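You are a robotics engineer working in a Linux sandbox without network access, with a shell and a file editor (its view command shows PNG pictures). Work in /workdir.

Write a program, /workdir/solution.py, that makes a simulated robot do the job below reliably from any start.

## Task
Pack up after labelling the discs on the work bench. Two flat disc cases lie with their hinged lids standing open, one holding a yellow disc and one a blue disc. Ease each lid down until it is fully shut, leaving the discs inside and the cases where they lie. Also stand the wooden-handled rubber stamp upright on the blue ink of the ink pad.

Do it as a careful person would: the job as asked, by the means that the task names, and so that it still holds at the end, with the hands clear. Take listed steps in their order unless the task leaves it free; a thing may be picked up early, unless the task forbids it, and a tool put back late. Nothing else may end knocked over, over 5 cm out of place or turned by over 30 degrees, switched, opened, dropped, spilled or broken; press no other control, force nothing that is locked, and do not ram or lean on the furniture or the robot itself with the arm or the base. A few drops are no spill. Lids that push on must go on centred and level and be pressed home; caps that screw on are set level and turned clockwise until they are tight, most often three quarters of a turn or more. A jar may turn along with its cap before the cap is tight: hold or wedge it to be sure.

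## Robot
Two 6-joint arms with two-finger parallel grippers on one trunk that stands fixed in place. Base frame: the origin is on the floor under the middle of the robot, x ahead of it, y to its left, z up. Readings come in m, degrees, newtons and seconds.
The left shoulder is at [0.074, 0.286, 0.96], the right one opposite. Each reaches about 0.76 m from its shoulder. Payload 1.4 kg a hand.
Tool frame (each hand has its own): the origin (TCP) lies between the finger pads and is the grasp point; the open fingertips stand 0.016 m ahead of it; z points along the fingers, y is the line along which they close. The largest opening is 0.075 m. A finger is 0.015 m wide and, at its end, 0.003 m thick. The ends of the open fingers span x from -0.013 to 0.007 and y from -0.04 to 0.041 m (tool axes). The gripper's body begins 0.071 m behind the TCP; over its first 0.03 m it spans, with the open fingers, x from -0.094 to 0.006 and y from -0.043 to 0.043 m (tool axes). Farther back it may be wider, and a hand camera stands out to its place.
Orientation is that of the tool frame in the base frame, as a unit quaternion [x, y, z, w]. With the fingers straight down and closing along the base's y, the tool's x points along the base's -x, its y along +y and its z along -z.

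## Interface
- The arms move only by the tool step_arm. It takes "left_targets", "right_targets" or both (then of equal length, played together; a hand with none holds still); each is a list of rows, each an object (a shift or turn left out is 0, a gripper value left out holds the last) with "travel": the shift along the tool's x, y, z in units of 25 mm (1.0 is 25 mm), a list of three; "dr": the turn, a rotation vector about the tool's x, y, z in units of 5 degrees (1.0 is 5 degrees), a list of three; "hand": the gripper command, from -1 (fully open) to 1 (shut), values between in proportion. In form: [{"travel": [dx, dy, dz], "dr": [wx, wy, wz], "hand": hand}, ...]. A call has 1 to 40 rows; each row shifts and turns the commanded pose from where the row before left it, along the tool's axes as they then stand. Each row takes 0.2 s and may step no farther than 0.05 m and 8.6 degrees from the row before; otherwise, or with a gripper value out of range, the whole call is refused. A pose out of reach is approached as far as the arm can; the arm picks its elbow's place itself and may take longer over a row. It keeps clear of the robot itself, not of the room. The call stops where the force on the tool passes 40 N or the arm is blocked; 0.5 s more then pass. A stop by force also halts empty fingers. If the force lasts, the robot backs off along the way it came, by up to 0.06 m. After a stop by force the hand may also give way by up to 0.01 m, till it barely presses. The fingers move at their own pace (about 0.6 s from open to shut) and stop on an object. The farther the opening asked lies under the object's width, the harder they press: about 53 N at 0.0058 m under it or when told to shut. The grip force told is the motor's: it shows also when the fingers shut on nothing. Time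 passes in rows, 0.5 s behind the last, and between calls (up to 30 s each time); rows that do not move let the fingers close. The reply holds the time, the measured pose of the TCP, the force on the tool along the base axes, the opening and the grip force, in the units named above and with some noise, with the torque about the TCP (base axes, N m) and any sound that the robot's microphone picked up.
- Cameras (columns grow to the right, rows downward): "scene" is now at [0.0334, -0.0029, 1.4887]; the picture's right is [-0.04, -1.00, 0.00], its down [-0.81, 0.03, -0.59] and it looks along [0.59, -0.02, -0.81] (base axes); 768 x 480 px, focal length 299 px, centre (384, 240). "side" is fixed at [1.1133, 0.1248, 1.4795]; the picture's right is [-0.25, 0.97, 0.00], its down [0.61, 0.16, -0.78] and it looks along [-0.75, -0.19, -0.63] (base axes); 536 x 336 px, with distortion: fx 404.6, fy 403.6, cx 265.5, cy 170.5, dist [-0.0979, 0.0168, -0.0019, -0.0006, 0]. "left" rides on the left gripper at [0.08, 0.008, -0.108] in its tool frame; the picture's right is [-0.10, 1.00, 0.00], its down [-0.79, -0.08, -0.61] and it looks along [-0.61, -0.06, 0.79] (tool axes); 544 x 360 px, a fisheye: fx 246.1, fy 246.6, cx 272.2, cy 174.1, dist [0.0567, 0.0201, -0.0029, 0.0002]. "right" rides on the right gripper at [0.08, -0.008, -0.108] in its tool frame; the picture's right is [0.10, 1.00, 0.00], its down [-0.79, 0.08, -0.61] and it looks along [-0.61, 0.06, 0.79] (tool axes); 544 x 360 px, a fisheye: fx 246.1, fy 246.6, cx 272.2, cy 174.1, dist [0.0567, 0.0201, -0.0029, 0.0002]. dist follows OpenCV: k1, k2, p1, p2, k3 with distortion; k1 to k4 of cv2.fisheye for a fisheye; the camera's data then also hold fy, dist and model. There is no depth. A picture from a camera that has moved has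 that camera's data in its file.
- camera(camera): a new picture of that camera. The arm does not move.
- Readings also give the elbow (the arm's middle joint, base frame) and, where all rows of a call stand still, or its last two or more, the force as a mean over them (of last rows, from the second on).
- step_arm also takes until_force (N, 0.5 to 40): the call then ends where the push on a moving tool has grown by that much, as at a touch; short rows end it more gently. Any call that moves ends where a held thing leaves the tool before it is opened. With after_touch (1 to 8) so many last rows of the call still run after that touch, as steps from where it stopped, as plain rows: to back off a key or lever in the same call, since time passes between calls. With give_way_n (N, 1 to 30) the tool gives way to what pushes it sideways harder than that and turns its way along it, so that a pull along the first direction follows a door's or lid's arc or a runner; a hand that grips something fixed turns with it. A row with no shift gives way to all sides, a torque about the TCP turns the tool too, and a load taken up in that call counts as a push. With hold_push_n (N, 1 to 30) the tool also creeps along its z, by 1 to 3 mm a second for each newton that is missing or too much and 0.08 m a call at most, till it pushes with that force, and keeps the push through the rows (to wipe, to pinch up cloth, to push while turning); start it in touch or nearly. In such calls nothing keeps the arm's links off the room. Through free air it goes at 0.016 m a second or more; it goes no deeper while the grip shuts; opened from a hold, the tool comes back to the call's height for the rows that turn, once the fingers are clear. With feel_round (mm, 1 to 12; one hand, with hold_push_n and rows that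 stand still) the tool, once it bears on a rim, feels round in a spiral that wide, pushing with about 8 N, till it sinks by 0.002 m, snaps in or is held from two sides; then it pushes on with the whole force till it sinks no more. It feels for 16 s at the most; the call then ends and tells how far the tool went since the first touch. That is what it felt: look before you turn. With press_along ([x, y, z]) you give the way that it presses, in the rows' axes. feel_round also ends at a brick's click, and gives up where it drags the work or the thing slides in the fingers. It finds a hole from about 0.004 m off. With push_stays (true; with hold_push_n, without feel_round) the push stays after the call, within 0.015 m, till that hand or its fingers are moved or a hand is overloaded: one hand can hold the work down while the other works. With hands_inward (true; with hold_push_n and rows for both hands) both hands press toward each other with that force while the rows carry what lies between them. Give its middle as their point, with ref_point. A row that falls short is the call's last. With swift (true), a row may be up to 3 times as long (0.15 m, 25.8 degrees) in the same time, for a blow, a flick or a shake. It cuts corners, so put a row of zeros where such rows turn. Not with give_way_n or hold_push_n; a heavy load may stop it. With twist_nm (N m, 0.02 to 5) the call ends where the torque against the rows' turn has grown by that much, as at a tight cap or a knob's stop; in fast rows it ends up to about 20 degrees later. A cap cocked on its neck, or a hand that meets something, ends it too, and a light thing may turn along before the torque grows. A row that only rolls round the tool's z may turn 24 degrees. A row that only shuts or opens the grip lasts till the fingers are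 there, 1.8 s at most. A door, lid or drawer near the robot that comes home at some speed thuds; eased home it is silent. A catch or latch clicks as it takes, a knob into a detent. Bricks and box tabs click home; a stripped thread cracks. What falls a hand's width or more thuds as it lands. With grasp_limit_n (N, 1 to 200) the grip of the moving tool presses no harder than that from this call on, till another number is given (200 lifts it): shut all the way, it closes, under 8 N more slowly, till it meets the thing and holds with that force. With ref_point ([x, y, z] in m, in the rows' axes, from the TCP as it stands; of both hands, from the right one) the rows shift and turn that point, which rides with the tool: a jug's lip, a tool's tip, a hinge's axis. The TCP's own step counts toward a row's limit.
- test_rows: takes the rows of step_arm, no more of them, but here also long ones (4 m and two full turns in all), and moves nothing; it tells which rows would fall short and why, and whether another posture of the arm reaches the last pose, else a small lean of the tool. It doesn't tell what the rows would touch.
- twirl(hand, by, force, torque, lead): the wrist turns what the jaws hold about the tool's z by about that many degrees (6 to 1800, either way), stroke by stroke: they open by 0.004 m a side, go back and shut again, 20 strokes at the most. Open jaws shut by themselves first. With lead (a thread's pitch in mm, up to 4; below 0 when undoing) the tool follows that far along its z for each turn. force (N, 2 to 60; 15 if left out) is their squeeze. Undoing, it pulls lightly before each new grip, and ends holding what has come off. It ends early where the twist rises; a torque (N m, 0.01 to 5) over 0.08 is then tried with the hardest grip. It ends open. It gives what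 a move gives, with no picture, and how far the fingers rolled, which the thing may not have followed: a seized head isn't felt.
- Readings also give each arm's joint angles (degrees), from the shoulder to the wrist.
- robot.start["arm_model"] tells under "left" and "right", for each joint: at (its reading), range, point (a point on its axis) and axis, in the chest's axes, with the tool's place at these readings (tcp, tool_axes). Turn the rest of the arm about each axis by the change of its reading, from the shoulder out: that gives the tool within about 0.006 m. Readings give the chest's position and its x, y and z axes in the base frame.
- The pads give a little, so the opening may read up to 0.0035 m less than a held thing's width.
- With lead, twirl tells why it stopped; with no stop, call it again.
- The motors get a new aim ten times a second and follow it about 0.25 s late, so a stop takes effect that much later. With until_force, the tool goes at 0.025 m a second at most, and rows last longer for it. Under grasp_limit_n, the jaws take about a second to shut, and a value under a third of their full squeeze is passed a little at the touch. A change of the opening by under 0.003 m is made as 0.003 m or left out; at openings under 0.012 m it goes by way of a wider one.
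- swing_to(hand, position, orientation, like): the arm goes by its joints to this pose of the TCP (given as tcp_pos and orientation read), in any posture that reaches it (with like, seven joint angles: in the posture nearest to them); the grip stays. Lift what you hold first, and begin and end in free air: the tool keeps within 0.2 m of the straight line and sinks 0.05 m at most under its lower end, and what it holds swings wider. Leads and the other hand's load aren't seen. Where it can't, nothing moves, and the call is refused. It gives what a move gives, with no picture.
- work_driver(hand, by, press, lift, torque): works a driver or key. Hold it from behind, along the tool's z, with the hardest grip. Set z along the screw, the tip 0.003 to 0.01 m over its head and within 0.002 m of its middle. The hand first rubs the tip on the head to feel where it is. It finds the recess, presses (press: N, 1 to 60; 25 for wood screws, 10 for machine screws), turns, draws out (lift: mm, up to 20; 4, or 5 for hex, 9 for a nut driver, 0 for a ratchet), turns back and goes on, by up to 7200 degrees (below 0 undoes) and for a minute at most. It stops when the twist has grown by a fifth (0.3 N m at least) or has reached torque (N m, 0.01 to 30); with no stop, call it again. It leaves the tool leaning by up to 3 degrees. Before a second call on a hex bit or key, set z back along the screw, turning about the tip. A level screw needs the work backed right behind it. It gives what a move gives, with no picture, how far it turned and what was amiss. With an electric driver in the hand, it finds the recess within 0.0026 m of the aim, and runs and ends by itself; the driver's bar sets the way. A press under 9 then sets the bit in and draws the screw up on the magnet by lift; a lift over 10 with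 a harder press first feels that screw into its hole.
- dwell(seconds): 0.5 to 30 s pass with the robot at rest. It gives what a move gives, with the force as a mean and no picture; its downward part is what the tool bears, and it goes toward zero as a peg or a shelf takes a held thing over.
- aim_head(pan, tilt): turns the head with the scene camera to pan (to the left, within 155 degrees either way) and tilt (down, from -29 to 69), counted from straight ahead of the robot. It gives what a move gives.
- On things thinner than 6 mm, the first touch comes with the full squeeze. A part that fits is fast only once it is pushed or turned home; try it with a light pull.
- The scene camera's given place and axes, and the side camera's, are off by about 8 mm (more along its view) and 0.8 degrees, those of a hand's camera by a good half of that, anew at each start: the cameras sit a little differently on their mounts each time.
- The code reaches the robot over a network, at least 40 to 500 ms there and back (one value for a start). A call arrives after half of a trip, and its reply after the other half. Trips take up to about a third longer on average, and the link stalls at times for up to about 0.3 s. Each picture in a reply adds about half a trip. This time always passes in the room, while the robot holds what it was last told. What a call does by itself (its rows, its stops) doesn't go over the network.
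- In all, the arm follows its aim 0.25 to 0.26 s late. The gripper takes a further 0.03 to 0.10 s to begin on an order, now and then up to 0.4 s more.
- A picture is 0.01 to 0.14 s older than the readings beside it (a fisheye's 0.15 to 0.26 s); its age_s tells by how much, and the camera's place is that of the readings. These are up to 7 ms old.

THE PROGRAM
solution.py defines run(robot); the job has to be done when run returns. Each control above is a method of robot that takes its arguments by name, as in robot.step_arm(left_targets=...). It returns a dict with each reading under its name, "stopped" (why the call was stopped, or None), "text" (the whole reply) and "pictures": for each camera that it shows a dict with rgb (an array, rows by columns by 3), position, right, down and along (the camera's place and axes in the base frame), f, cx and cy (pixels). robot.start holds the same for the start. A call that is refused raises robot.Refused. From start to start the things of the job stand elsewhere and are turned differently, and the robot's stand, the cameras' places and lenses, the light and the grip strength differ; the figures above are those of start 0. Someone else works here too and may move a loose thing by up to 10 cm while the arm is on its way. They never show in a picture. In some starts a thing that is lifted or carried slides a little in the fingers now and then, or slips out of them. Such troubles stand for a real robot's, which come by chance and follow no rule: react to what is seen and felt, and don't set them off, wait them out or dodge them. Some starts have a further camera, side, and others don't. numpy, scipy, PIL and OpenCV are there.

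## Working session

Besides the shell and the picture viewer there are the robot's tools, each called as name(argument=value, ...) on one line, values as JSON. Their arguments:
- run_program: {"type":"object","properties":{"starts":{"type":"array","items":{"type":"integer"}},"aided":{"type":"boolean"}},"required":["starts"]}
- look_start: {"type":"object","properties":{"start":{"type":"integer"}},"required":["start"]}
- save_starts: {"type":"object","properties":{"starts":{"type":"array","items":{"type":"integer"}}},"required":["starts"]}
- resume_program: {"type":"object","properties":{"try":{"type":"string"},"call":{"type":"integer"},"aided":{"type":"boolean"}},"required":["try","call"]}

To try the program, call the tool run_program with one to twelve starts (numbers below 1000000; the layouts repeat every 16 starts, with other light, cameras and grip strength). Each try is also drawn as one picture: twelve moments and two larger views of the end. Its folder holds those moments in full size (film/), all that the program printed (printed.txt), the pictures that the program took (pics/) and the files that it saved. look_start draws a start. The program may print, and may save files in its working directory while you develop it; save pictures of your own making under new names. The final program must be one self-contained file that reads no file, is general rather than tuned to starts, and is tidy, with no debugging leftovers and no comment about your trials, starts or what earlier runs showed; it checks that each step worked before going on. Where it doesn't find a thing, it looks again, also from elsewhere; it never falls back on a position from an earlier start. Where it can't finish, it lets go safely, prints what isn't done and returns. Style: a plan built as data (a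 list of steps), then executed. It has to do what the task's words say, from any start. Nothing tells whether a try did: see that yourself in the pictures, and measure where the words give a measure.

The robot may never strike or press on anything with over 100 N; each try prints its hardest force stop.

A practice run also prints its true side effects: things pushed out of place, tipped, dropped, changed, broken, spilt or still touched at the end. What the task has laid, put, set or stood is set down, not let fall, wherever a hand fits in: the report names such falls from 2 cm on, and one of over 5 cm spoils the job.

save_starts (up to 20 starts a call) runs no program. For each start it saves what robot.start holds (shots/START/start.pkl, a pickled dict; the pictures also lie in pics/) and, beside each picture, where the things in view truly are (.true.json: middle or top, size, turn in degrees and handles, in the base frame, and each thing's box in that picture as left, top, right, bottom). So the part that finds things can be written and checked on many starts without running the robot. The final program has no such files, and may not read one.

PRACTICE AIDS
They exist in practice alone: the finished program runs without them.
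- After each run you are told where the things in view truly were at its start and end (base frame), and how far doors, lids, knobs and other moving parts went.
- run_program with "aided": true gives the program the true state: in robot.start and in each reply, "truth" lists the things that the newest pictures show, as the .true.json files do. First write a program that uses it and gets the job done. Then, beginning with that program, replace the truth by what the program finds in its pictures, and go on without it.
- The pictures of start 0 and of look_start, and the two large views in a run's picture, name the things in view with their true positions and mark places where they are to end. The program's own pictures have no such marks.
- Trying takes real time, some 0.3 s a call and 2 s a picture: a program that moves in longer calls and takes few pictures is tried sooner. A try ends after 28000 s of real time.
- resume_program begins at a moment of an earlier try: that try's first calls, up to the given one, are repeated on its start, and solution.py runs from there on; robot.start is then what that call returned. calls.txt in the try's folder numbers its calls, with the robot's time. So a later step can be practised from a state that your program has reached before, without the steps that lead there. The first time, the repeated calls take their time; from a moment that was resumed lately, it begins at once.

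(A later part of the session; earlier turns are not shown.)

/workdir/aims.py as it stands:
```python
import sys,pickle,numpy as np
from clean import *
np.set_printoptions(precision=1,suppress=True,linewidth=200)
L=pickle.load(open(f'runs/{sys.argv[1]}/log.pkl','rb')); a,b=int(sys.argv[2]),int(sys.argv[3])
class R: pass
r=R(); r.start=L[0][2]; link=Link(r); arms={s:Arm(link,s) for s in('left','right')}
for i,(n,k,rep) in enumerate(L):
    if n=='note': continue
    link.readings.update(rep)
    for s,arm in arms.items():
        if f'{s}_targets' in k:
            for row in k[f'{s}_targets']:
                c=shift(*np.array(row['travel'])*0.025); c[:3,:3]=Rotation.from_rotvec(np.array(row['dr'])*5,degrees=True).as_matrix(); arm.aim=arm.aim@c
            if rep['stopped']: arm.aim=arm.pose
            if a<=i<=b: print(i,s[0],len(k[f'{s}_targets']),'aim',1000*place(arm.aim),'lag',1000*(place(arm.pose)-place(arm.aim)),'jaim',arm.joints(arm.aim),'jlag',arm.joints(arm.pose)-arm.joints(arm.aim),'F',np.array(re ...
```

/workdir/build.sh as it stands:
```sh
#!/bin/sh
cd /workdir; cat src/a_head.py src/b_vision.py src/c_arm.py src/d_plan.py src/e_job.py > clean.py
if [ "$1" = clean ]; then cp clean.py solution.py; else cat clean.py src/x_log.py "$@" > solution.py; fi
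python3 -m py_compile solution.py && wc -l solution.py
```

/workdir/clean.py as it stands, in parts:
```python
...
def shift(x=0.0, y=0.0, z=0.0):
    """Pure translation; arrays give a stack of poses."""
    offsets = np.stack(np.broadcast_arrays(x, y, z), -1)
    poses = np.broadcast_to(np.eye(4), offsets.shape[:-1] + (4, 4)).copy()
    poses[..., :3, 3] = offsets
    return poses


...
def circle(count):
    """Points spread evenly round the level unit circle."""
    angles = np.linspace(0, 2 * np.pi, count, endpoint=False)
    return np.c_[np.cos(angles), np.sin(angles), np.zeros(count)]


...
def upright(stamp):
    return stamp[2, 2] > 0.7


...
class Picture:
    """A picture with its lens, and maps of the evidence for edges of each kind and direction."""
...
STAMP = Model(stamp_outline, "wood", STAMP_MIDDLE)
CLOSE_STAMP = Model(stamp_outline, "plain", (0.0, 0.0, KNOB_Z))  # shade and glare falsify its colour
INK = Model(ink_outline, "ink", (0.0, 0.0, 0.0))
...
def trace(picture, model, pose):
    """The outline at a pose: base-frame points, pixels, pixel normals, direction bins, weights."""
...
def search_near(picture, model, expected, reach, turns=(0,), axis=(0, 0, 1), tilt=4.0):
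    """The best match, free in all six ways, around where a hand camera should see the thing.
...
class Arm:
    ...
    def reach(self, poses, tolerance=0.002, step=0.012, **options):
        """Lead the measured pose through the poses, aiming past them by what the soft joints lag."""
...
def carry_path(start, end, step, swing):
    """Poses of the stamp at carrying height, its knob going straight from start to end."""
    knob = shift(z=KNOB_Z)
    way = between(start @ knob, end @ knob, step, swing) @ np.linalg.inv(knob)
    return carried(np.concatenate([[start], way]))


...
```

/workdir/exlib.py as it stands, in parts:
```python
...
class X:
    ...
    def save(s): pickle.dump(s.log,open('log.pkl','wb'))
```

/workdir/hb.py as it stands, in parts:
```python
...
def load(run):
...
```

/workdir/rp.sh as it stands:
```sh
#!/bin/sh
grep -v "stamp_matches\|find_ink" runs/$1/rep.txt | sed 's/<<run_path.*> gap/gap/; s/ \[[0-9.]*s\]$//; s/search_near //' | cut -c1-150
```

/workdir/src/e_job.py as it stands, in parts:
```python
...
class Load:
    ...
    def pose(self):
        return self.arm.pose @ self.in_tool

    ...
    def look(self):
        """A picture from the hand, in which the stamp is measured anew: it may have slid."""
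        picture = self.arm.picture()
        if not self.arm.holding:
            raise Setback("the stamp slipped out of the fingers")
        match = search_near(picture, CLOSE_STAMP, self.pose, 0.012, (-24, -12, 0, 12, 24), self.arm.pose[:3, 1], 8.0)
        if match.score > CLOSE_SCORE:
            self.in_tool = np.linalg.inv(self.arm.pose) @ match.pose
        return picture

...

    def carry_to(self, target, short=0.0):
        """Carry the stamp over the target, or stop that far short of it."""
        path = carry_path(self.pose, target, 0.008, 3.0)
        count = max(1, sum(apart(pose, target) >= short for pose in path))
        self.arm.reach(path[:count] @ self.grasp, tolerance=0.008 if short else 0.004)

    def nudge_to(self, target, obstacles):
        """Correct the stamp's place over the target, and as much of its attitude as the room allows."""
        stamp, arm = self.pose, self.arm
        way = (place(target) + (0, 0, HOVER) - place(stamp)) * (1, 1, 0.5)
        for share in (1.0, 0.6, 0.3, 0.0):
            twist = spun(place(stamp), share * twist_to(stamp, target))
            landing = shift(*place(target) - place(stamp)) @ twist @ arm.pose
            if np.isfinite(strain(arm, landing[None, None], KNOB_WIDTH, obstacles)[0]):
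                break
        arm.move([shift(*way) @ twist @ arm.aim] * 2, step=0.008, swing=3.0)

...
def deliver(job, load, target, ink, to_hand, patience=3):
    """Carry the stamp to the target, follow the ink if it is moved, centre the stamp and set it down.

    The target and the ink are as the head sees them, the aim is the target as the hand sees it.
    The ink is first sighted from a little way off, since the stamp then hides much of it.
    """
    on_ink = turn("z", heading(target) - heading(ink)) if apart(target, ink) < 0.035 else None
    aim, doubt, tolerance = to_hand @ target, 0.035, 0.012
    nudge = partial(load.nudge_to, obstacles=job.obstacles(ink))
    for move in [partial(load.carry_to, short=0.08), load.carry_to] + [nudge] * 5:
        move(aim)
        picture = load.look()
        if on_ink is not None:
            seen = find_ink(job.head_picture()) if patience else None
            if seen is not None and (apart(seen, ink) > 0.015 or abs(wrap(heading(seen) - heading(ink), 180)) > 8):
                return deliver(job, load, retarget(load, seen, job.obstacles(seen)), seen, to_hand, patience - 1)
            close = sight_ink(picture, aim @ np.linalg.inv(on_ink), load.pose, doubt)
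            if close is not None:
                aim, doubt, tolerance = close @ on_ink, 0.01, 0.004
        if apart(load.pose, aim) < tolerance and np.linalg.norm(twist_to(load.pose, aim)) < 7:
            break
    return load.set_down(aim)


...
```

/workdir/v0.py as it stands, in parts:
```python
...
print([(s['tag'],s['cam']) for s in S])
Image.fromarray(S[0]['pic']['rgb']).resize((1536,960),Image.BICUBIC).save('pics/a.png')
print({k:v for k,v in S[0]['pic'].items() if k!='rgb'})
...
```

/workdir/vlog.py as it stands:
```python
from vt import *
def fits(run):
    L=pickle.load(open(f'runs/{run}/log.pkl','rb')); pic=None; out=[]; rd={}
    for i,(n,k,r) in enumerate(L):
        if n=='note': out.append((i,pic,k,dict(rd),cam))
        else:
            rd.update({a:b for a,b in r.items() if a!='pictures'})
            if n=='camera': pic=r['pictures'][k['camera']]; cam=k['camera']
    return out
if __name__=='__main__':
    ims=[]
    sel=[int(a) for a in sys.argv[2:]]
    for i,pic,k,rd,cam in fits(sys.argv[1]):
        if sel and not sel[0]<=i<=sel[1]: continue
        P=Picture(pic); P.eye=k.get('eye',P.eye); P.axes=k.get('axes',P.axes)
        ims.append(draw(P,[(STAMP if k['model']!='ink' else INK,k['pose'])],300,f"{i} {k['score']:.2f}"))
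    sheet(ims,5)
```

resume_program(try="018_start38", call=50, aided=true)

```text
start 38: the program ran to its end; ended at 350 s after 87 calls; force stops 0; side effects: none; picture: runs/019_start38/film.png
truly, at the start (base frame, m): mix disc case lid middle [0.55, -0.297, 0.833], turned to 100.0 degrees (shut 0.0, open 170.0); backup disc case lid middle [0.55, 0.053, 0.833], turned to 100.0 degrees (shut 0.0, open 170.0); rubber stamp middle [0.394, -0.119, 0.799], turned 149.0 degrees; ink pad top [0.729, -0.066, 0.774], turned 19.0 degrees; backup disc middle [0.55, 0.13, 0.765], turned -180.0 degrees; backup disc case middle [0.55, 0.122, 0.764], turned -180.0 degrees
truly, at the end (base frame, m): mix disc case lid middle [0.55, -0.221, 0.77], turned to -0.0 degrees (shut 0.0, open 170.0); backup disc case lid middle [0.55, 0.128, 0.77], turned to -0.0 degrees (shut 0.0, open 170.0); rubber stamp middle [0.734, -0.068, 0.813], turned 19.0 degrees; ink pad top [0.731, -0.066, 0.774], turned 19.0 degrees
truly, parts that move: mix disc case lid turns from 0 (shut) to 170 (open) degrees: 100 at the start, -0 to 100 on the way, -0 at the end; backup disc case lid turns from 0 (shut) to 170 (open) degrees: 100 at the start, -0 to 100 on the way, -0 at the end; desk fan vanes turns from 0 (shut) to 180 (open) degrees: -0 at the start, -0 to -0 on the way, -0 at the end; desk fan speed dial turns from 0 (shut) to 120 (open) degrees: 0 at the start, 0 to 0 on the way, 0 at the end; kitchen scale tare button slides from 0 (shut) to 2 (open) mm: -0 at the start, -0 to -0 on the way, -0 at the end; spray bottle trigger turns from 0 (shut) to 20 (open) degrees: -0 at the start, -0 to -0 on the way, -0 at the end
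Both cases are shut and the stamp stands on the ink.
```

```bash
cd /workdir && ./rp.sh 019_start38
```

```text
  147 #4 find_stamp (439 -83 775 h161 l90) 
  147 #4 plan_stamp_move left cost 21.0 tilt 60 -> (460 -100 760 h0 l0) 
  174 #8 0.57 (413 -89 780 h159 l94) plain d [-24.   -7.1   1.2] TRUE [0.436, -0.029, 0.776] tilt 89
  174 #8 plan_stamp_move left cost 21.0 tilt 60 -> (460 -100 760 h0 l0) 
  191 #12 0.57 (411 -90 780 h158 l93) plain d [-1.  -1.1 -0.1] TRUE [0.436, -0.029, 0.776] tilt 89
  195 #16 0.55 (413 -90 779 h159 l93) plain d [ 0.8  0.7 -0.7] TRUE [0.436, -0.029, 0.776] tilt 89
  198 #19 0.57 (413 -89 776 h159 l88) plain d [0.4 0.3 3.5] TRUE [0.436, -0.029, 0.776] tilt 89
  202 #20 take_stamp (413 -89 779 h159 l90) droop [0. 0. 0.] gap 0.0301 kit [-1.5 -0.5  3.1]
  206 #24 0.55 (413 -89 831 h160 l114) plain d [-3.  -4.4 -4.6] TRUE [0.435, -0.029, 0.807] tilt 89
  206 #24 look  gap 0.0301 kit [0.7 0.6 9.7] pose (413 -89 831 h160 l114)
  208 #27 0.56 (414 -90 840 h160 l114) plain d [-0.2  0.2 -0.1] TRUE [0.437, -0.03, 0.816] tilt 89
  208 #27 look  gap 0.0301 kit [0.5 0.9 9.8] pose (414 -90 840 h160 l114)
  224 #32 0.66 (438 -131 806 h4 l27) plain d [-2.7  5.3  2.6] TRUE [0.435, -0.102, 0.86] tilt 24
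  224 #32 look  gap 0.0301 kit [-1.5 -1.6  4.1] pose (438 -131 806 h4 l27)
  228 #35 0.59 (437 -96 783 h-1 l4) plain d [ 0.6  0.9 -7.6] TRUE [0.438, -0.098, 0.842] tilt 8
  228 #35 look  gap 0.0301 kit [ 5.4 -1.   7.4] pose (437 -96 783 h-1 l4)
  243 #46 touch_down True [13.4 51.4] lag [ 0.6 -0.  12.8]
  256 #50 find_stamp_on_ink None 
  256 #51 find_stamp (462 -91 760 h-6 l0) 
  256 #51 plan_stamp_move right cost 7.3 tilt 66 -> (736 -58 774 h19 l0) 
  274 #55 0.62 (440 -79 767 h-1 l8) plain d [-17.4   5.4   6.1] TRUE [0.44, -0.093, 0.821] tilt 0
  274 #55 plan_stamp_move right cost 7.0 tilt 66 -> (736 -58 774 h19 l0) 
  285 #60 0.56 (448 -90 772 h-1 l1) plain d [1.7 0.8 1.2] TRUE [0.44, -0.093, 0.821] tilt 0
  289 #64 0.64 (445 -89 770 h-1 l1) plain d [-6.6  0.5 -3.3] TRUE [0.44, -0.093, 0.821] tilt 0
  292 #67 0.65 (441 -89 769 h-2 l3) plain d [-4.7  0.4 -0.6] TRUE [0.44, -0.093, 0.821] tilt 0
  297 #72 0.66 (437 -86 769 h-1 l0) plain d [-2.2  2.1 -0.1] TRUE [0.44, -0.093, 0.821] tilt 0
  301 #73 take_stamp (436 -86 769 h-1 l0) droop [-5.5 -0.7  0. ] gap 0.0291 kit [-3.   1.7 -5.2]
  306 #78 0.61 (439 -86 797 h-1 l3) plain d [-1.7 -1.2  0.5] TRUE [0.441, -0.093, 0.848] tilt 1
  306 #78 look  gap 0.0291 kit [-2.7  0.4 -6.9] pose (439 -86 797 h-1 l3)
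  314 #82 0.58 (631 -63 798 h12 l1) plain d [-0.2  0.1  0.5] TRUE [0.633, -0.066, 0.847] tilt 5
  314 #82 look  gap 0.0291 kit [-3.1  0.6 -7.3] pose (631 -63 798 h12 l1)
  314 #84 0.54 (719 -68 793 h-165 l2) ink d [  5.8 -15.2  18.9]
  320 #87 0.58 (718 -67 797 h15 l0) plain d [ 0.5  0.1 -0.1] TRUE [0.719, -0.069, 0.845] tilt 4
  320 #87 look  gap 0.0291 kit [-3.2  0.6 -6.7] pose (718 -67 797 h15 l0)
  320 #89 0.52 (733 -65 786 h-163 l4) ink d [13.3  2.6 -6.5]
  324 #92 0.59 (735 -66 803 h17 l4) plain d [-0.5 -0.2 -0.1] TRUE [0.733, -0.067, 0.851] tilt 2
  324 #92 look  gap 0.0291 kit [-2.9  0.6 -7.2] pose (735 -66 803 h17 l4)
  324 #94 0.44 (731 -64 786 h-163 l4) ink d [-1.1  1.1 -0.5]
  336 #102 touch_down True [ 9.3 47.3] lag [-3.   6.2 14.4]
  348 #106 find_stamp_on_ink (-4 5 0 h176 l0) 
  348 #107 find_stamp_on_ink (-4 5 0 h-4 l0) 
```

```bash
cd /workdir && cat > vfull.py <<'EOF'
from vlog import *
from PIL import Image
ims=[]
for a in sys.argv[1:]:
  run,ids=a.split(':'); ids=[int(x) for x in ids.split(',')]
  for i,pic,k,rd,cam in fits(run):
    if i in ids:
        P=Picture(pic); P.eye=k['eye']; P.axes=k['axes']
        im=cv2.resize(np.ascontiguousarray(pic['rgb'])[:200,90:460],None,fx=2,fy=2,interpolation=cv2.INTER_CUBIC)
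        for u,v in trace(P,INK if k['model']=='ink' else STAMP,k['pose'])[1]: cv2.circle(im,(int(round(2*(u-90)+.5)),int(round(2*v+.5))),1,(0,255,0),-1)
        cv2.putText(im,f"{run} {i} {k['score']:.2f}",(5,390),0,0.5,(255,255,255),1); ims.append(im)
while len(ims)%2: ims.append(0*ims[0])
Image.fromarray(np.vstack([np.hstack(ims[i:i+2]) for i in range(0,len(ims),2)]).astype(np.uint8)).save('pics/a.png')
EOF
python3 vfull.py 019_start38:84,89,94,24
```

```text
(no output)
```

View /workdir/pics/a.png

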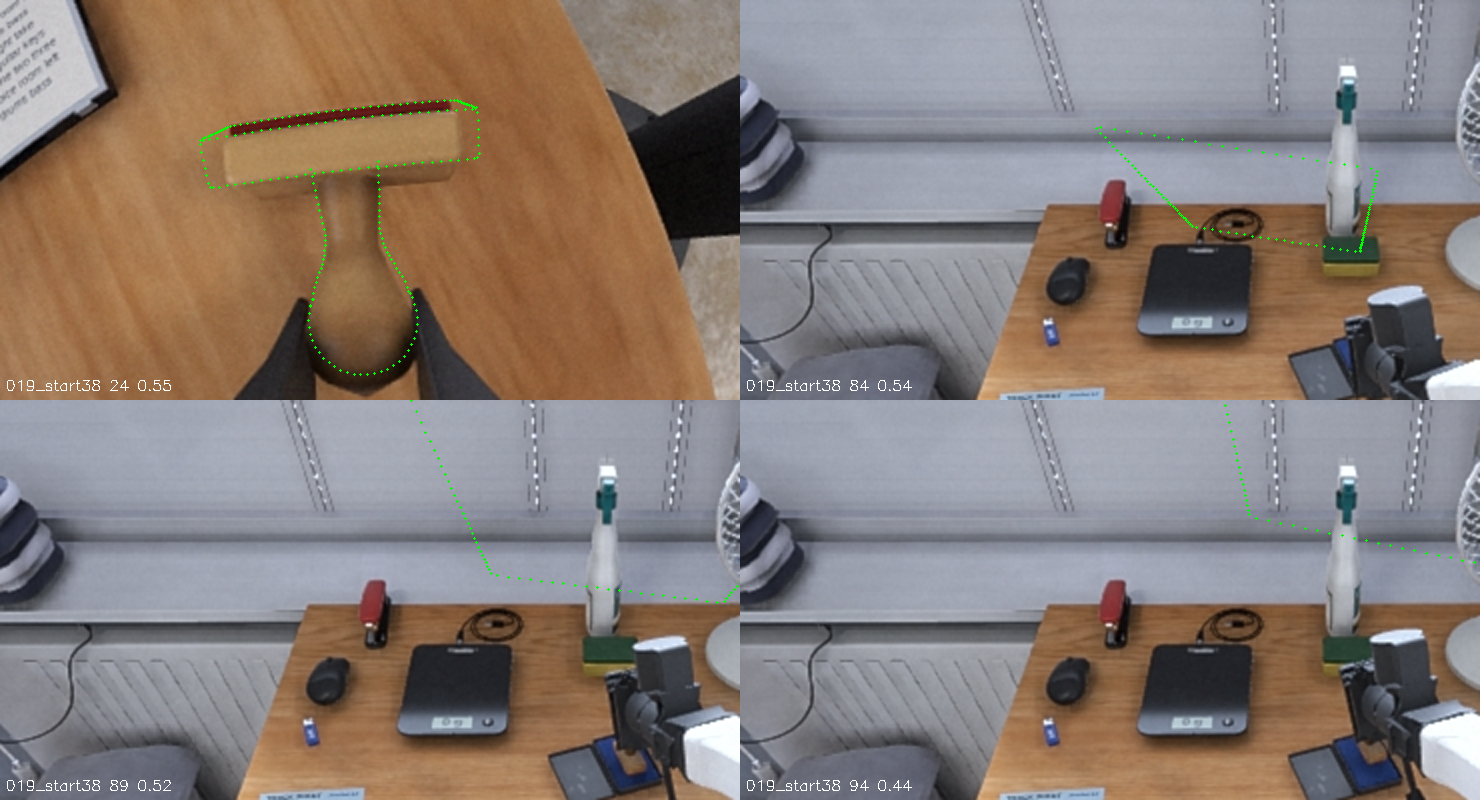

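```bash
cd /workdir && sed -i "s/if n=='camera': pic=/if n=='camera' and k['camera'] in ('left','right'): pic=/" vlog.py && python3 vfull.py 019_start38:84,89,94,19
```

```text
(no output)
```

View /workdir/pics/a.png

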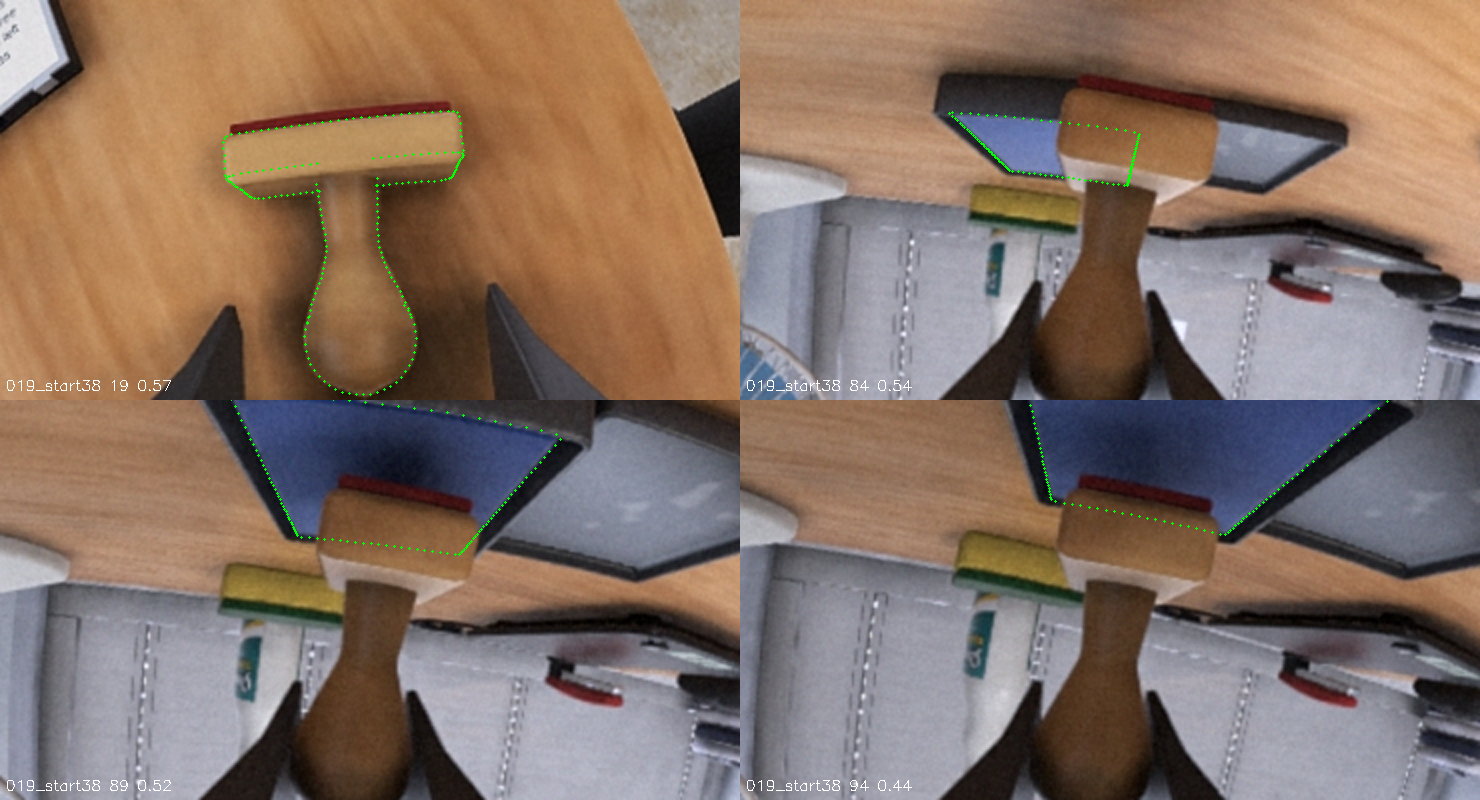

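```bash
cd /workdir && python3 - <<'EOF'
p='src/e_job.py'; s=open(p).read()
old=s[s.index("    def carry_to(self"):s.index("    def nudge_to(")]
new='''    def carry_to(self, target, short=0.0):
        """Carry the stamp over the target, or stop short of it, back along the fingers."""
        end = shift(*-short * (target @ self.grasp)[:3, 2]) @ target
        self.arm.reach(carry_path(self.pose, end, 0.008, 3.0) @ self.grasp, tolerance=0.008 if short else 0.004)

'''
s=s.replace(old,new).replace("short=0.08","short=0.05")
s=s.replace("""        match = search_near(picture, CLOSE_STAMP, self.pose, 0.012, (-24, -12, 0, 12, 24), self.arm.pose[:3, 1], 8.0)
""","""        turns, tilt = ((-24, -12, 0, 12, 24), 8.0) if upright(self.pose) else ((0,), 2.0)
        match = search_near(picture, CLOSE_STAMP, self.pose, 0.012, turns, self.arm.pose[:3, 1], tilt)
""")
s=s.replace("since the stamp then hides much of it.","since little of it shows under the stamp.")
open(p,'w').write(s)
EOF
./build.sh
```

```text
1338 solution.py
```

run_program(starts=[41,38,48,49,52,53,54,57])

```text
start 41: the program ran to its end; ended at 144 s after 75 calls; force stops 0; side effects: none; picture: runs/020_start41/film.png
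truly, at the start (base frame, m): mix disc case lid middle [0.5, -0.297, 0.833], turned to 100.0 degrees (shut 0.0, open 170.0); backup disc case lid middle [0.5, 0.053, 0.833], turned to 100.0 degrees (shut 0.0, open 170.0); rubber stamp middle [0.394, 0.007, 0.799], turned 120.0 degrees; ink pad top [0.683, -0.052, 0.774], turned 73.0 degrees; backup disc middle [0.5, 0.13, 0.765], turned -180.0 degrees; backup disc case middle [0.5, 0.122, 0.764], turned -180.0 degrees; mix disc case middle [0.5, -0.228, 0.764], turned -180.0 degrees; mix disc middle [0.5, -0.22, 0.765], turned -180.0 degrees
truly, at the end (base frame, m): mix disc case lid middle [0.5, -0.221, 0.77], turned to -0.0 degrees (shut 0.0, open 170.0); backup disc case lid middle [0.5, 0.129, 0.77], turned to -0.0 degrees (shut 0.0, open 170.0); rubber stamp middle [0.688, -0.049, 0.813], turned 73.0 degrees; ink pad top [0.688, -0.05, 0.774], turned 73.0 degrees; mix disc case middle [0.5, -0.228, 0.764], turned -180.0 degrees; track sheet middle [0.58, 0.39, 0.76], turned -86.0 degrees; mix disc middle [0.5, -0.22, 0.765], turned -180.0 degrees
truly, parts that move: mix disc case lid turns from 0 (shut) to 170 (open) degrees: 100 at the start, -0 to 100 on the way, -0 at the end; backup disc case lid turns from 0 (shut) to 170 (open) degrees: 100 at the start, -0 to 100 on the way, -0 at the end; desk fan vanes turns from 0 (shut) to 180 (open) degrees: -0 at the start, -0 to -0 on the way, -0 at the end; desk fan speed dial turns from 0 (shut) to 120 (open) degrees: 0 at the start, 0 to 0 on the way, 0 at the end; kitchen scale tare button slides from 0 (shut) to 2 (open) mm: -0 at the start, -0 to -0 on the way, -0 at the end; spray bottle trigger turns from 0 (shut) to 20 (open) degrees: -0 at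 the start, -0 to -0 on the way, -0 at the end
Both cases are shut and the stamp stands on the ink.

start 38: the program ran to its end; ended at 154 s after 68 calls; force stops 0; side effects: none; picture: runs/020_start38/film.png
truly, at the start (base frame, m): mix disc case lid middle [0.55, -0.297, 0.833], turned to 100.0 degrees (shut 0.0, open 170.0); backup disc case lid middle [0.55, 0.053, 0.833], turned to 100.0 degrees (shut 0.0, open 170.0); rubber stamp middle [0.394, -0.119, 0.799], turned 149.0 degrees; ink pad top [0.729, -0.066, 0.774], turned 19.0 degrees; backup disc middle [0.55, 0.13, 0.765], turned -180.0 degrees; backup disc case middle [0.55, 0.122, 0.764], turned -180.0 degrees
truly, at the end (base frame, m): mix disc case lid middle [0.55, -0.221, 0.77], turned to -0.0 degrees (shut 0.0, open 170.0); backup disc case lid middle [0.55, 0.129, 0.77], turned to -0.0 degrees (shut 0.0, open 170.0); rubber stamp middle [0.732, -0.065, 0.813], turned -160.0 degrees; ink pad top [0.731, -0.066, 0.774], turned 19.0 degrees
truly, parts that move: mix disc case lid turns from 0 (shut) to 170 (open) degrees: 100 at the start, -0 to 100 on the way, -0 at the end; backup disc case lid turns from 0 (shut) to 170 (open) degrees: 100 at the start, -0 to 100 on the way, -0 at the end; desk fan vanes turns from 0 (shut) to 180 (open) degrees: -0 at the start, -0 to -0 on the way, -0 at the end; desk fan speed dial turns from 0 (shut) to 120 (open) degrees: 0 at the start, 0 to 0 on the way, 0 at the end; kitchen scale tare button slides from 0 (shut) to 2 (open) mm: -0 at the start, -0 to -0 on the way, -0 at the end; spray bottle trigger turns from 0 (shut) to 20 (open) degrees: -0 at the start, -0 to -0 on the way, -0 at the end
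Both cases are shut and the stamp stands on the ink.

start 48: the program ran to its end; ended at 148 s after 76 calls; force stops 0; side effects: none; picture: runs/020_start48/film.png
truly, at the start (base frame, m): mix disc case lid middle [0.5, -0.297, 0.833], turned to 100.0 degrees (shut 0.0, open 170.0); backup disc case lid middle [0.5, 0.053, 0.833], turned to 100.0 degrees (shut 0.0, open 170.0); rubber stamp middle [0.33, -0.05, 0.799], turned 13.0 degrees; ink pad top [0.643, -0.19, 0.774], turned -6.0 degrees; backup disc case middle [0.5, 0.122, 0.764], turned -180.0 degrees; backup disc middle [0.5, 0.13, 0.765], turned -180.0 degrees; mix disc case middle [0.5, -0.228, 0.764], turned -180.0 degrees; mix disc middle [0.5, -0.22, 0.765], turned -180.0 degrees
truly, at the end (base frame, m): mix disc case lid middle [0.5, -0.222, 0.77], turned to -0.0 degrees (shut 0.0, open 170.0); backup disc case lid middle [0.5, 0.128, 0.77], turned to -0.0 degrees (shut 0.0, open 170.0); rubber stamp middle [0.651, -0.188, 0.813], turned -6.0 degrees; ink pad top [0.646, -0.19, 0.774], turned -6.0 degrees; mix disc case middle [0.5, -0.228, 0.764], turned 180.0 degrees; track sheet middle [0.58, 0.39, 0.76], turned -86.0 degrees; mix disc middle [0.5, -0.22, 0.765], turned 180.0 degrees
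truly, parts that move: mix disc case lid turns from 0 (shut) to 170 (open) degrees: 100 at the start, -0 to 100 on the way, -0 at the end; backup disc case lid turns from 0 (shut) to 170 (open) degrees: 100 at the start, -0 to 100 on the way, -0 at the end; desk fan vanes turns from 0 (shut) to 180 (open) degrees: -0 at the start, -0 to -0 on the way, -0 at the end; desk fan speed dial turns from 0 (shut) to 120 (open) degrees: 0 at the start, 0 to 0 on the way, 0 at the end; spray bottle trigger turns from 0 (shut) to 20 (open) degrees: -0 at the start, -0 to -0 on the way, -0 at the end
Both cases are shut and the stamp stands on the ink.

start 49: the program ran to its end; ended at 141 s after 82 calls; force stops 0; side effects: none; picture: runs/020_start49/film.png
truly, at the start (base frame, m): mix disc case lid middle [0.5, -0.297, 0.833], turned to 100.0 degrees (shut 0.0, open 170.0); backup disc case lid middle [0.5, 0.053, 0.833], turned to 100.0 degrees (shut 0.0, open 170.0); rubber stamp middle [0.501, -0.081, 0.799], turned -176.0 degrees; ink pad top [0.61, -0.1, 0.774], turned -6.0 degrees; backup disc middle [0.5, 0.13, 0.765], turned -180.0 degrees; backup disc case middle [0.5, 0.122, 0.764], turned -180.0 degrees; mix disc case middle [0.5, -0.228, 0.764], turned -180.0 degrees; mix disc middle [0.5, -0.22, 0.765], turned -180.0 degrees
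truly, at the end (base frame, m): mix disc case lid middle [0.5, -0.222, 0.77], turned to -0.0 degrees (shut 0.0, open 170.0); backup disc case lid middle [0.5, 0.129, 0.77], turned to -0.0 degrees (shut 0.0, open 170.0); rubber stamp middle [0.611, -0.096, 0.813], turned 175.0 degrees; ink pad top [0.612, -0.1, 0.774], turned -5.0 degrees; mix disc case middle [0.5, -0.228, 0.764], turned -180.0 degrees; mix disc middle [0.5, -0.22, 0.765], turned -180.0 degrees; track sheet middle [0.58, 0.39, 0.76], turned -86.0 degrees
truly, parts that move: mix disc case lid turns from 0 (shut) to 170 (open) degrees: 100 at the start, -0 to 100 on the way, -0 at the end; backup disc case lid turns from 0 (shut) to 170 (open) degrees: 100 at the start, -0 to 100 on the way, -0 at the end; desk fan vanes turns from 0 (shut) to 180 (open) degrees: -0 at the start, -0 to -0 on the way, -0 at the end; desk fan speed dial turns from 0 (shut) to 120 (open) degrees: 0 at the start, 0 to 0 on the way, 0 at the end; kitchen scale tare button slides from 0 (shut) to 2 (open) mm: -0 at the start, -0 to -0 on the way, -0 at the end
Both cases are shut and the stamp stands on the ink.

start 52: the program ran to its end; ended at 219 s after 138 calls; force stops 0; side effects: none; picture: runs/020_start52/film.png
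truly, at the start (base frame, m): mix disc case lid middle [0.5, -0.297, 0.833], turned to 100.0 degrees (shut 0.0, open 170.0); backup disc case lid middle [0.5, 0.053, 0.833], turned to 100.0 degrees (shut 0.0, open 170.0); rubber stamp middle [0.345, 0.082, 0.799], turned 171.0 degrees; ink pad top [0.69, -0.042, 0.774], turned 82.0 degrees; backup disc middle [0.5, 0.13, 0.765], turned -180.0 degrees; backup disc case middle [0.5, 0.122, 0.764], turned -180.0 degrees; mix disc case middle [0.5, -0.228, 0.764], turned -180.0 degrees; mix disc middle [0.5, -0.22, 0.765], turned -180.0 degrees; track sheet middle [0.58, 0.39, 0.76], turned -86.0 degrees
truly, at the end (base frame, m): mix disc case lid middle [0.5, -0.221, 0.77], turned to -0.0 degrees (shut 0.0, open 170.0); backup disc case lid middle [0.5, 0.129, 0.77], turned to -0.0 degrees (shut 0.0, open 170.0); rubber stamp middle [0.731, -0.046, 0.813], turned 72.0 degrees; ink pad top [0.725, -0.048, 0.774], turned 76.0 degrees; mix disc case middle [0.5, -0.228, 0.764], turned 180.0 degrees; mix disc middle [0.5, -0.22, 0.765], turned 180.0 degrees; track sheet middle [0.58, 0.39, 0.76], turned -86.0 degrees
truly, parts that move: mix disc case lid turns from 0 (shut) to 170 (open) degrees: 100 at the start, -0 to 100 on the way, -0 at the end; backup disc case lid turns from 0 (shut) to 170 (open) degrees: 100 at the start, -0 to 100 on the way, -0 at the end; desk fan speed dial turns from 0 (shut) to 120 (open) degrees: 0 at the start, 0 to 0 on the way, 0 at the end; desk fan vanes turns from 0 (shut) to 180 (open) degrees: -0 at the start, -0 to -0 on the way, -0 at the end; spray bottle trigger turns from 0 (shut) to 20 (open) degrees: -0 at the start, -0 to -0 on the way, -0 at the end; kitchen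 scale tare button slides from 0 (shut) to 2 (open) mm: -0 at the start, -0 to -0 on the way, -0 at the end
Both cases are shut and the stamp stands on the ink.

start 53: the program ran to its end; ended at 136 s after 72 calls; force stops 0; side effects: none; picture: runs/020_start53/film.png
truly, at the start (base frame, m): mix disc case lid middle [0.55, -0.247, 0.833], turned to 100.0 degrees (shut 0.0, open 170.0); backup disc case lid middle [0.55, 0.103, 0.833], turned to 100.0 degrees (shut 0.0, open 170.0); rubber stamp middle [0.404, 0.052, 0.799], turned 41.0 degrees; ink pad top [0.694, -0.079, 0.774], turned -144.0 degrees; backup disc case middle [0.55, 0.172, 0.764], turned -180.0 degrees; backup disc middle [0.55, 0.18, 0.765], turned -180.0 degrees; mix disc middle [0.55, -0.17, 0.765], turned -180.0 degrees
truly, at the end (base frame, m): mix disc case lid middle [0.55, -0.171, 0.77], turned to -0.0 degrees (shut 0.0, open 170.0); backup disc case lid middle [0.55, 0.179, 0.77], turned to -0.0 degrees (shut 0.0, open 170.0); rubber stamp middle [0.695, -0.077, 0.813], turned 35.0 degrees; ink pad top [0.696, -0.078, 0.774], turned -144.0 degrees
truly, parts that move: mix disc case lid turns from 0 (shut) to 170 (open) degrees: 100 at the start, -0 to 100 on the way, -0 at the end; backup disc case lid turns from 0 (shut) to 170 (open) degrees: 100 at the start, -0 to 100 on the way, -0 at the end; desk fan vanes turns from 0 (shut) to 180 (open) degrees: -0 at the start, -0 to -0 on the way, -0 at the end; desk fan speed dial turns from 0 (shut) to 120 (open) degrees: 0 at the start, 0 to 0 on the way, 0 at the end; spray bottle trigger turns from 0 (shut) to 20 (open) degrees: -0 at the start, -0 to -0 on the way, -0 at the end; kitchen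 scale tare button slides from 0 (shut) to 2 (open) mm: -0 at the start, -0 to -0 on the way, -0 at the end
Both cases are shut and the stamp stands on the ink.

start 54: the program ran to its end; ended at 267 s after 165 calls; force stops 0; side effects: none; picture: runs/020_start54/film.png
truly, at the start (base frame, m): mix disc case lid middle [0.55, -0.297, 0.833], turned to 100.0 degrees (shut 0.0, open 170.0); backup disc case lid middle [0.55, 0.053, 0.833], turned to 100.0 degrees (shut 0.0, open 170.0); rubber stamp middle [0.394, -0.119, 0.799], turned 149.0 degrees; ink pad top [0.729, -0.066, 0.774], turned 19.0 degrees; backup disc case middle [0.55, 0.122, 0.764], turned -180.0 degrees; backup disc middle [0.55, 0.13, 0.765], turned -180.0 degrees
truly, at the end (base frame, m): mix disc case lid middle [0.55, -0.221, 0.77], turned to -0.0 degrees (shut 0.0, open 170.0); backup disc case lid middle [0.55, 0.128, 0.77], turned to -0.0 degrees (shut 0.0, open 170.0); rubber stamp middle [0.739, -0.062, 0.813], turned -161.0 degrees; ink pad top [0.732, -0.065, 0.774], turned 19.0 degrees; mix disc case middle [0.55, -0.228, 0.764], turned -180.0 degrees
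truly, parts that move: mix disc case lid turns from 0 (shut) to 170 (open) degrees: 100 at the start, -0 to 100 on the way, -0 at the end; backup disc case lid turns from 0 (shut) to 170 (open) degrees: 100 at the start, -0 to 100 on the way, -0 at the end; desk fan vanes turns from 0 (shut) to 180 (open) degrees: -0 at the start, -0 to -0 on the way, -0 at the end; desk fan speed dial turns from 0 (shut) to 120 (open) degrees: 0 at the start, 0 to 0 on the way, 0 at the end; kitchen scale tare button slides from 0 (shut) to 2 (open) mm: -0 at the start, -0 to -0 on the way, -0 at the end; spray bottle trigger turns from 0 (shut) to 20 (open) degrees: -0 at the start, -0 to -0 on the way, -0 at the end
Setback: the right arm was stopped: stopped in row 17 (right hand): the held thing left the tool; the commanded pose is now the measured one
Setback: the right arm was stopped: it fell short
Setback: the right arm was stopped: it fell short
Both cases are shut and the stamp stands on the ink.

start 57: the program ran to its end; ended at 154 s after 70 calls; force stops 0; side effects: none; picture: runs/020_start57/film.png
truly, at the start (base frame, m): mix disc case lid middle [0.5, -0.297, 0.833], turned to 100.0 degrees (shut 0.0, open 170.0); backup disc case lid middle [0.5, 0.053, 0.833], turned to 100.0 degrees (shut 0.0, open 170.0); rubber stamp middle [0.394, 0.007, 0.799], turned 120.0 degrees; ink pad top [0.683, -0.052, 0.774], turned 73.0 degrees; backup disc case middle [0.5, 0.122, 0.764], turned -180.0 degrees; backup disc middle [0.5, 0.13, 0.765], turned -180.0 degrees; mix disc case middle [0.5, -0.228, 0.764], turned -180.0 degrees; mix disc middle [0.5, -0.22, 0.765], turned -180.0 degrees
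truly, at the end (base frame, m): mix disc case lid middle [0.5, -0.221, 0.77], turned to -0.0 degrees (shut 0.0, open 170.0); backup disc case lid middle [0.5, 0.129, 0.77], turned to -0.0 degrees (shut 0.0, open 170.0); rubber stamp middle [0.681, -0.054, 0.813], turned 67.0 degrees; ink pad top [0.684, -0.052, 0.774], turned 73.0 degrees; mix disc case middle [0.5, -0.228, 0.764], turned -180.0 degrees; track sheet middle [0.58, 0.39, 0.76], turned -86.0 degrees; mix disc middle [0.5, -0.22, 0.765], turned -180.0 degrees
truly, parts that move: mix disc case lid turns from 0 (shut) to 170 (open) degrees: 100 at the start, -0 to 100 on the way, -0 at the end; backup disc case lid turns from 0 (shut) to 170 (open) degrees: 100 at the start, -0 to 100 on the way, -0 at the end; desk fan vanes turns from 0 (shut) to 180 (open) degrees: -0 at the start, -0 to -0 on the way, -0 at the end; desk fan speed dial turns from 0 (shut) to 120 (open) degrees: 0 at the start, 0 to 0 on the way, 0 at the end; kitchen scale tare button slides from 0 (shut) to 2 (open) mm: -0 at the start, -0 to -0 on the way, -0 at the end; spray bottle trigger turns from 0 (shut) to 20 (open) degrees: -0 at the start, -0 to -0 on the way, -0 at the end
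Both cases are shut and the stamp stands on the ink.
```

```bash
cd /workdir && ./rp.sh 020_start52 | tail -n +5 | grep -v "plain d"; echo; ./rp.sh 020_start54 | tail -n +5 | grep -v "plain d"
```

```text
   61 #26 find_stamp (339 83 760 h165 l0) 
   61 #26 plan_stamp_move right cost 0.2 tilt 57 -> (674 -40 774 h82 l0) 
   74 #30 plan_stamp_move right cost 0.2 tilt 57 -> (674 -40 774 h82 l0) 
   91 #49 take_stamp (337 100 770 h174 l1) droop [-6.3  4.9  0. ] gap 0.0292 kit [-1.4  0.5 -4. ]
   94 #53 look  gap 0.0292 kit [-0.9 -0.7 -4. ] pose (338 101 795 h175 l1)
  106 #58 look  gap 0.0292 kit [-1.4  0.3 -3.5] pose (635 -45 800 h82 l12)
  106 #60 0.33 (695 -38 790 h-97 l4) ink d [ 22.7 -15.8  15.6]
  110 #63 look  gap 0.0292 kit [-0.6 -0.1 -3.6] pose (671 -27 793 h81 l2)
  110 #65 0.46 (705 -31 797 h-100 l5) ink d [32.7 -8.8 23.3]
  113 #68 look  gap 0.0292 kit [ 0.6 -0.1 -4.8] pose (704 -29 803 h81 l2)
  113 #70 0.32 (710 -29 807 h-100 l7) ink d [ 5.3  1.7 10.1]
  122 #77 touch_down True [ 3.  36.8] lag [ 0.9  2.8 12.6]
  134 #83 find_stamp_on_ink (-0 -23 -0 h177 l0) 
  140 #88 find_stamp (691 -29 775 h77 l0) 
  140 #88 plan_stamp_move right cost 1.6 tilt 66 -> (714 -36 774 h77 l0) 
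  150 #92 plan_stamp_move right cost 1.6 tilt 66 -> (714 -36 774 h77 l0) 
  167 #110 take_stamp (705 -22 794 h79 l0) droop [-1.   0.2  0. ] gap 0.0296 kit [-3.7  0.4 -3.5]
  168 #113 look  gap 0.0296 kit [-4.  0. -3.] pose (706 -21 795 h80 l1)
  170 #116 look  gap 0.0296 kit [-4.1 -0.8 -3.5] pose (688 -39 796 h78 l1)
  172 #119 0.33 (702 -45 800 h-102 l4) ink d [-25.8 -16.6  25.8]
  176 #123 look  gap 0.0296 kit [-4.3 -0.1 -3.3] pose (729 -28 797 h78 l0)
  176 #125 0.53 (722 -43 793 h-104 l5) ink d [ -6.  -14.9  19.3]
  179 #128 look  gap 0.0296 kit [-4.6 -0.2 -2.8] pose (724 -41 797 h76 l4)
  179 #130 0.56 (721 -44 795 h-103 l6) ink d [-1.  -1.1  1.7]
  182 #133 look  gap 0.0296 kit [-4.5 -0.1 -3.3] pose (715 -47 797 h77 l5)
  182 #134 retarget (697 -49 774 h74 l0) 
  186 #137 look  gap 0.0296 kit [-4.8  0.1 -2.7] pose (671 -59 797 h74 l0)
  186 #139 0.29 (709 -44 799 h81 l2) ink d [-2.3 -2.6 25.2]
  191 #143 look  gap 0.0296 kit [-4.5 -0.2 -2.9] pose (709 -43 795 h74 l1)
  191 #145 0.54 (718 -41 793 h76 l5) ink d [ 7.   1.  19.1]
  194 #148 look  gap 0.0296 kit [-4.6  0.  -2.5] pose (719 -42 796 h76 l5)
  194 #150 0.53 (718 -40 795 h78 l5) ink d [-0.   0.5  1.7]
  208 #162 touch_down True [ 3.  31.5] lag [ 6.5  1.2 27.6]
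  217 #166 find_stamp_on_ink (-4 10 0 h3 l0) 
  217 #169 find_stamp_on_ink (-4 11 0 h-180 l0) 

   60 #26 find_stamp (398 -118 760 h154 l0) 
   60 #26 plan_stamp_move right cost 4.2 tilt 63 -> (726 -64 774 h-160 l0) 
   70 #30 plan_stamp_move right cost 4.4 tilt 63 -> (726 -64 774 h-160 l0) 
   82 #42 take_stamp (391 -114 763 h148 l0) droop [-4.4  3.9  0. ] gap 0.0294 kit [-5.9  0.2 -1.2]
   85 #46 look  gap 0.0294 kit [-6.1  0.6 -1.9] pose (392 -114 795 h148 l1)
   90 #47   !! step_arm stopped in row 17 (right hand): the held thing left the tool; the commanded pose is now the measured one None
   97 #50 find_stamp_on_ink None 
   97 #51 find_stamp (506 -96 760 h-15 l0) 
   97 #51 plan_stamp_move right cost 3.9 tilt 63 -> (726 -64 774 h19 l0) 
  108 #55 plan_stamp_move right cost 3.9 tilt 63 -> (726 -64 774 h19 l0) 
  128 #78 take_stamp (501 -90 768 h-14 l0) droop [-4.4  3.5  0. ] gap 0.0290 kit [ 0.3 -0.5 -4.7]
  130 #81 look  gap 0.0290 kit [ 0.4 -0.1 -6.6] pose (497 -92 792 h-14 l2)
  137 #85 look  gap 0.0290 kit [-0.2  0.3 -4.1] pose (680 -70 800 h19 l3)
  137 #87 0.57 (725 -67 784 h-163 l3) ink d [ 4.5 -8.3 10.4]
  142 #91 look  gap 0.0290 kit [-0.2  0.3 -4. ] pose (725 -66 797 h17 l3)
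  142 #93 0.53 (729 -65 785 h-163 l2) ink d [4.2 2.  0.7]
  144 #96 look  gap 0.0290 kit [-1.5  0.2 -4.6] pose (726 -66 794 h17 l4)
  144 #98 0.64 (733 -63 789 h-163 l2) ink d [3.4 1.2 3.6]
  146 #101 look  gap 0.0287 kit [ 1.4  0.5 -4.4] pose (736 -59 820 h18 l4)
  146 #103 0.43 (735 -61 809 h-162 l5) ink d [ 2.6  2.3 20.4]
  158 #113 touch_down SETBACK the right arm was stopped: it fell short
  158 #114 find_stamp_on_ink None 
  158 #115 find_stamp None 
  158 #116 find_stamp None 
  175 #118 find_stamp None 
  183 #120 find_stamp None 
  183 #121 find_stamp (737 -68 775 h17 l0) 
  183 #121 plan_stamp_move right cost 4.0 tilt 66 -> (727 -63 774 h22 l0) 
  202 #127 plan_stamp_move right cost 4.0 tilt 66 -> (727 -63 774 h22 l0) 
  221 #148 take_stamp (735 -64 787 h18 l0) droop [-2.6 -1.   0. ] gap 0.0290 kit [-5.7  2.1 -2.3]
  225 #154 look  gap 0.0290 kit [-5.8  0.1 -3.8] pose (733 -66 796 h18 l2)
  228 #157 look  gap 0.0290 kit [-5.3  0.  -4.5] pose (686 -76 792 h22 l4)
  229 #160 0.41 (733 -61 789 h-162 l2) ink d [ 7.5 -1.4 14.9]
  236 #166 look  gap 0.0290 kit [-6.9 -0.  -3.5] pose (724 -60 790 h22 l2)
  236 #168 0.64 (734 -60 787 h-163 l3) ink d [ 8.9 -0.8 12.9]
  238 #171 look  gap 0.0290 kit [-7.   0.4 -3.8] pose (727 -65 790 h18 l1)
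  238 #173 0.65 (734 -58 787 h-162 l3) ink d [-0.7  2.   0.6]
  241 #176 look  gap 0.0290 kit [-6.6 -0.1 -3.7] pose (732 -59 800 h18 l2)
  241 #178 0.59 (733 -58 787 h-162 l3) ink d [-0.1  0.3 -0.1]
  255 #191 touch_down True [ 5.1 43.1] lag [1.6 0.3 3.4]
  265 #195 find_stamp_on_ink (-10 0 -0 h-3 l0) 
  265 #198 find_stamp_on_ink (-11 0 -0 h-4 l0) 
```

```bash
cd /workdir && python3 aims.py 020_start54 88 120 | cut -c1-170; python3 - <<'EOF'
import pickle
L=pickle.load(open('runs/020_start54/log.pkl','rb'))
print([(i,n,r.get('right_finger_gap'),r.get('right_finger_force')) for i,(n,k,r) in enumerate(L) if 108<=i<=122])
EOF
```

```text
88 r 8 aim [730.  -64.7 848.6] lag [-0.6 -0.1  3.4] jaim [20.3 72.8 38.7  7.5 -3.8 -0.3] jlag [-0.  -0.5  0.3  0.3  0.1  0.4] F [-14.2  -4.6   0.3]
89 r 2 aim [731.6 -65.  852.8] lag [-0.6  0.4  2.8] jaim [20.2 73.3 36.9  8.9 -3.7 -0.4] jlag [-0.  -0.3 -0.   0.4  0.3  0.4] F [-10.9  -4.    0.9]
94 r 2 aim [736.  -63.8 856.9] lag [-2.7 -0.1 -5.6] jaim [20.1 76.  30.5 12.6 -3.7 -0.4] jlag [ 0.   0.4 -0.4  1.1  0.2  0.3] F [-14.2  -5.4  -0.8]
99 r 3 aim [742.8 -61.7 864.3] lag [ 0.3  0.7 15.9] jaim [20.1 83.4 13.8 21.9 -3.6 -0.4] jlag [-0.  -4.4  6.6 -4.1  0.2  0.3] F [-9.8 -2.8  1.9]
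104 r 4 aim [737.2 -59.6 869.3] lag [ -8.6  -7.3 -39. ] jaim [21.9 71.7 39.9  3.1 -8.6 -6.3] jlag [-0.4  2.2  1.1  1.1  0.4  0.4] F [17.2  6.2 -4.1]
105 r 2 aim [737.4 -59.5 866.3] lag [ -3.7  -5.3 -18.2] jaim [21.9 72.1 39.9  2.7 -8.6 -6.3] jlag [-0.4  0.5  1.7 -0.4  0.5  0.5] F [14.5  4.8 -2.5]
106 r 2 aim [737.6 -59.4 863.3] lag [ -5.8  -5.7 -17.6] jaim [21.9 72.4 39.9  2.4 -8.6 -6.3] jlag [-0.4 -0.3  3.1 -0.8  0.5  0.5] F [-8.  -3.2 -1.1]
107 r 2 aim [737.8 -59.4 860.3] lag [ -5.9  -5.6 -14.3] jaim [21.9 72.7 40.   2.  -8.6 -6.3] jlag [-0.4 -0.6  3.  -0.4  0.5  0.5] F [ 2.5  0.7 -1.6]
108 r 2 aim [738.1 -59.3 857.3] lag [ -5.5  -5.8 -10.7] jaim [21.9 73.1 40.   1.7 -8.6 -6.3] jlag [-0.4 -1.1  3.4 -0.8  0.5  0.4] F [-3.8 -1.7 -1.5]
109 r 2 aim [738.3 -59.3 854.4] lag [-4.2 -4.8 -4.7] jaim [21.9 73.4 39.9  1.3 -8.6 -6.3] jlag [-0.3 -1.3  2.7 -0.3  0.3  0.5] F [-8.8 -4.   0.4]
110 r 2 aim [738.5 -59.2 851.4] lag [-4.2 -4.3 -0.9] jaim [21.9 73.8 39.9  1.  -8.6 -6.3] jlag [-0.3 -1.7  3.  -0.4  0.3  0.5] F [-5.4 -3.   0.9]
111 r 2 aim [738.7 -59.2 848.4] lag [-4.3 -4.4 -1. ] jaim [21.9 74.1 39.9  0.7 -8.6 -6.3] jlag [-0.3 -1.7  2.7 -0.   0.2  0.5] F [-5.3 -1.7  0.7]
112 r 2 aim [739.  -59.1 845.4] lag [-4.3 -4.1  0. ] jaim [21.9 74.5 39.8  0.4 -8.6 -6.3] jlag [-0.3 -1.8  3.  -0.3  0.3  0.6] F [-4.  -1.9  0.6]
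113 r 2 aim [739.2 -59.  842.4] lag [-3.1 -3.5  4.4] jaim [21.9 74.9 39.7  0.1 -8.6 -6.3] jlag [-0.2 -2.   2.8 -0.4  0.2  0.6] F [-0.6 -1.8  1.1]
[(108, 'step_arm', 0.0287, 26.2), (109, 'step_arm', 0.0287, 26.0), (110, 'step_arm', 0.0287, 26.1), (111, 'step_arm', 0.0287, 25.8), (112, 'step_arm', 0.0287, 25.9), (113, 'step_arm', 0.0287, 26.2), (114, 'camera', None, None), (115, 'camera', None, None), (116, 'camera', None, None), (117, 'aim_head', 0.0287, 26.2), (118, 'camera', None, None), (119, 'aim_head', 0.0287, 25.9), (120, 'camera', None, None), (121, 'camera', None, None), (122, 'step_arm', 0.0749, 0.0)]
```

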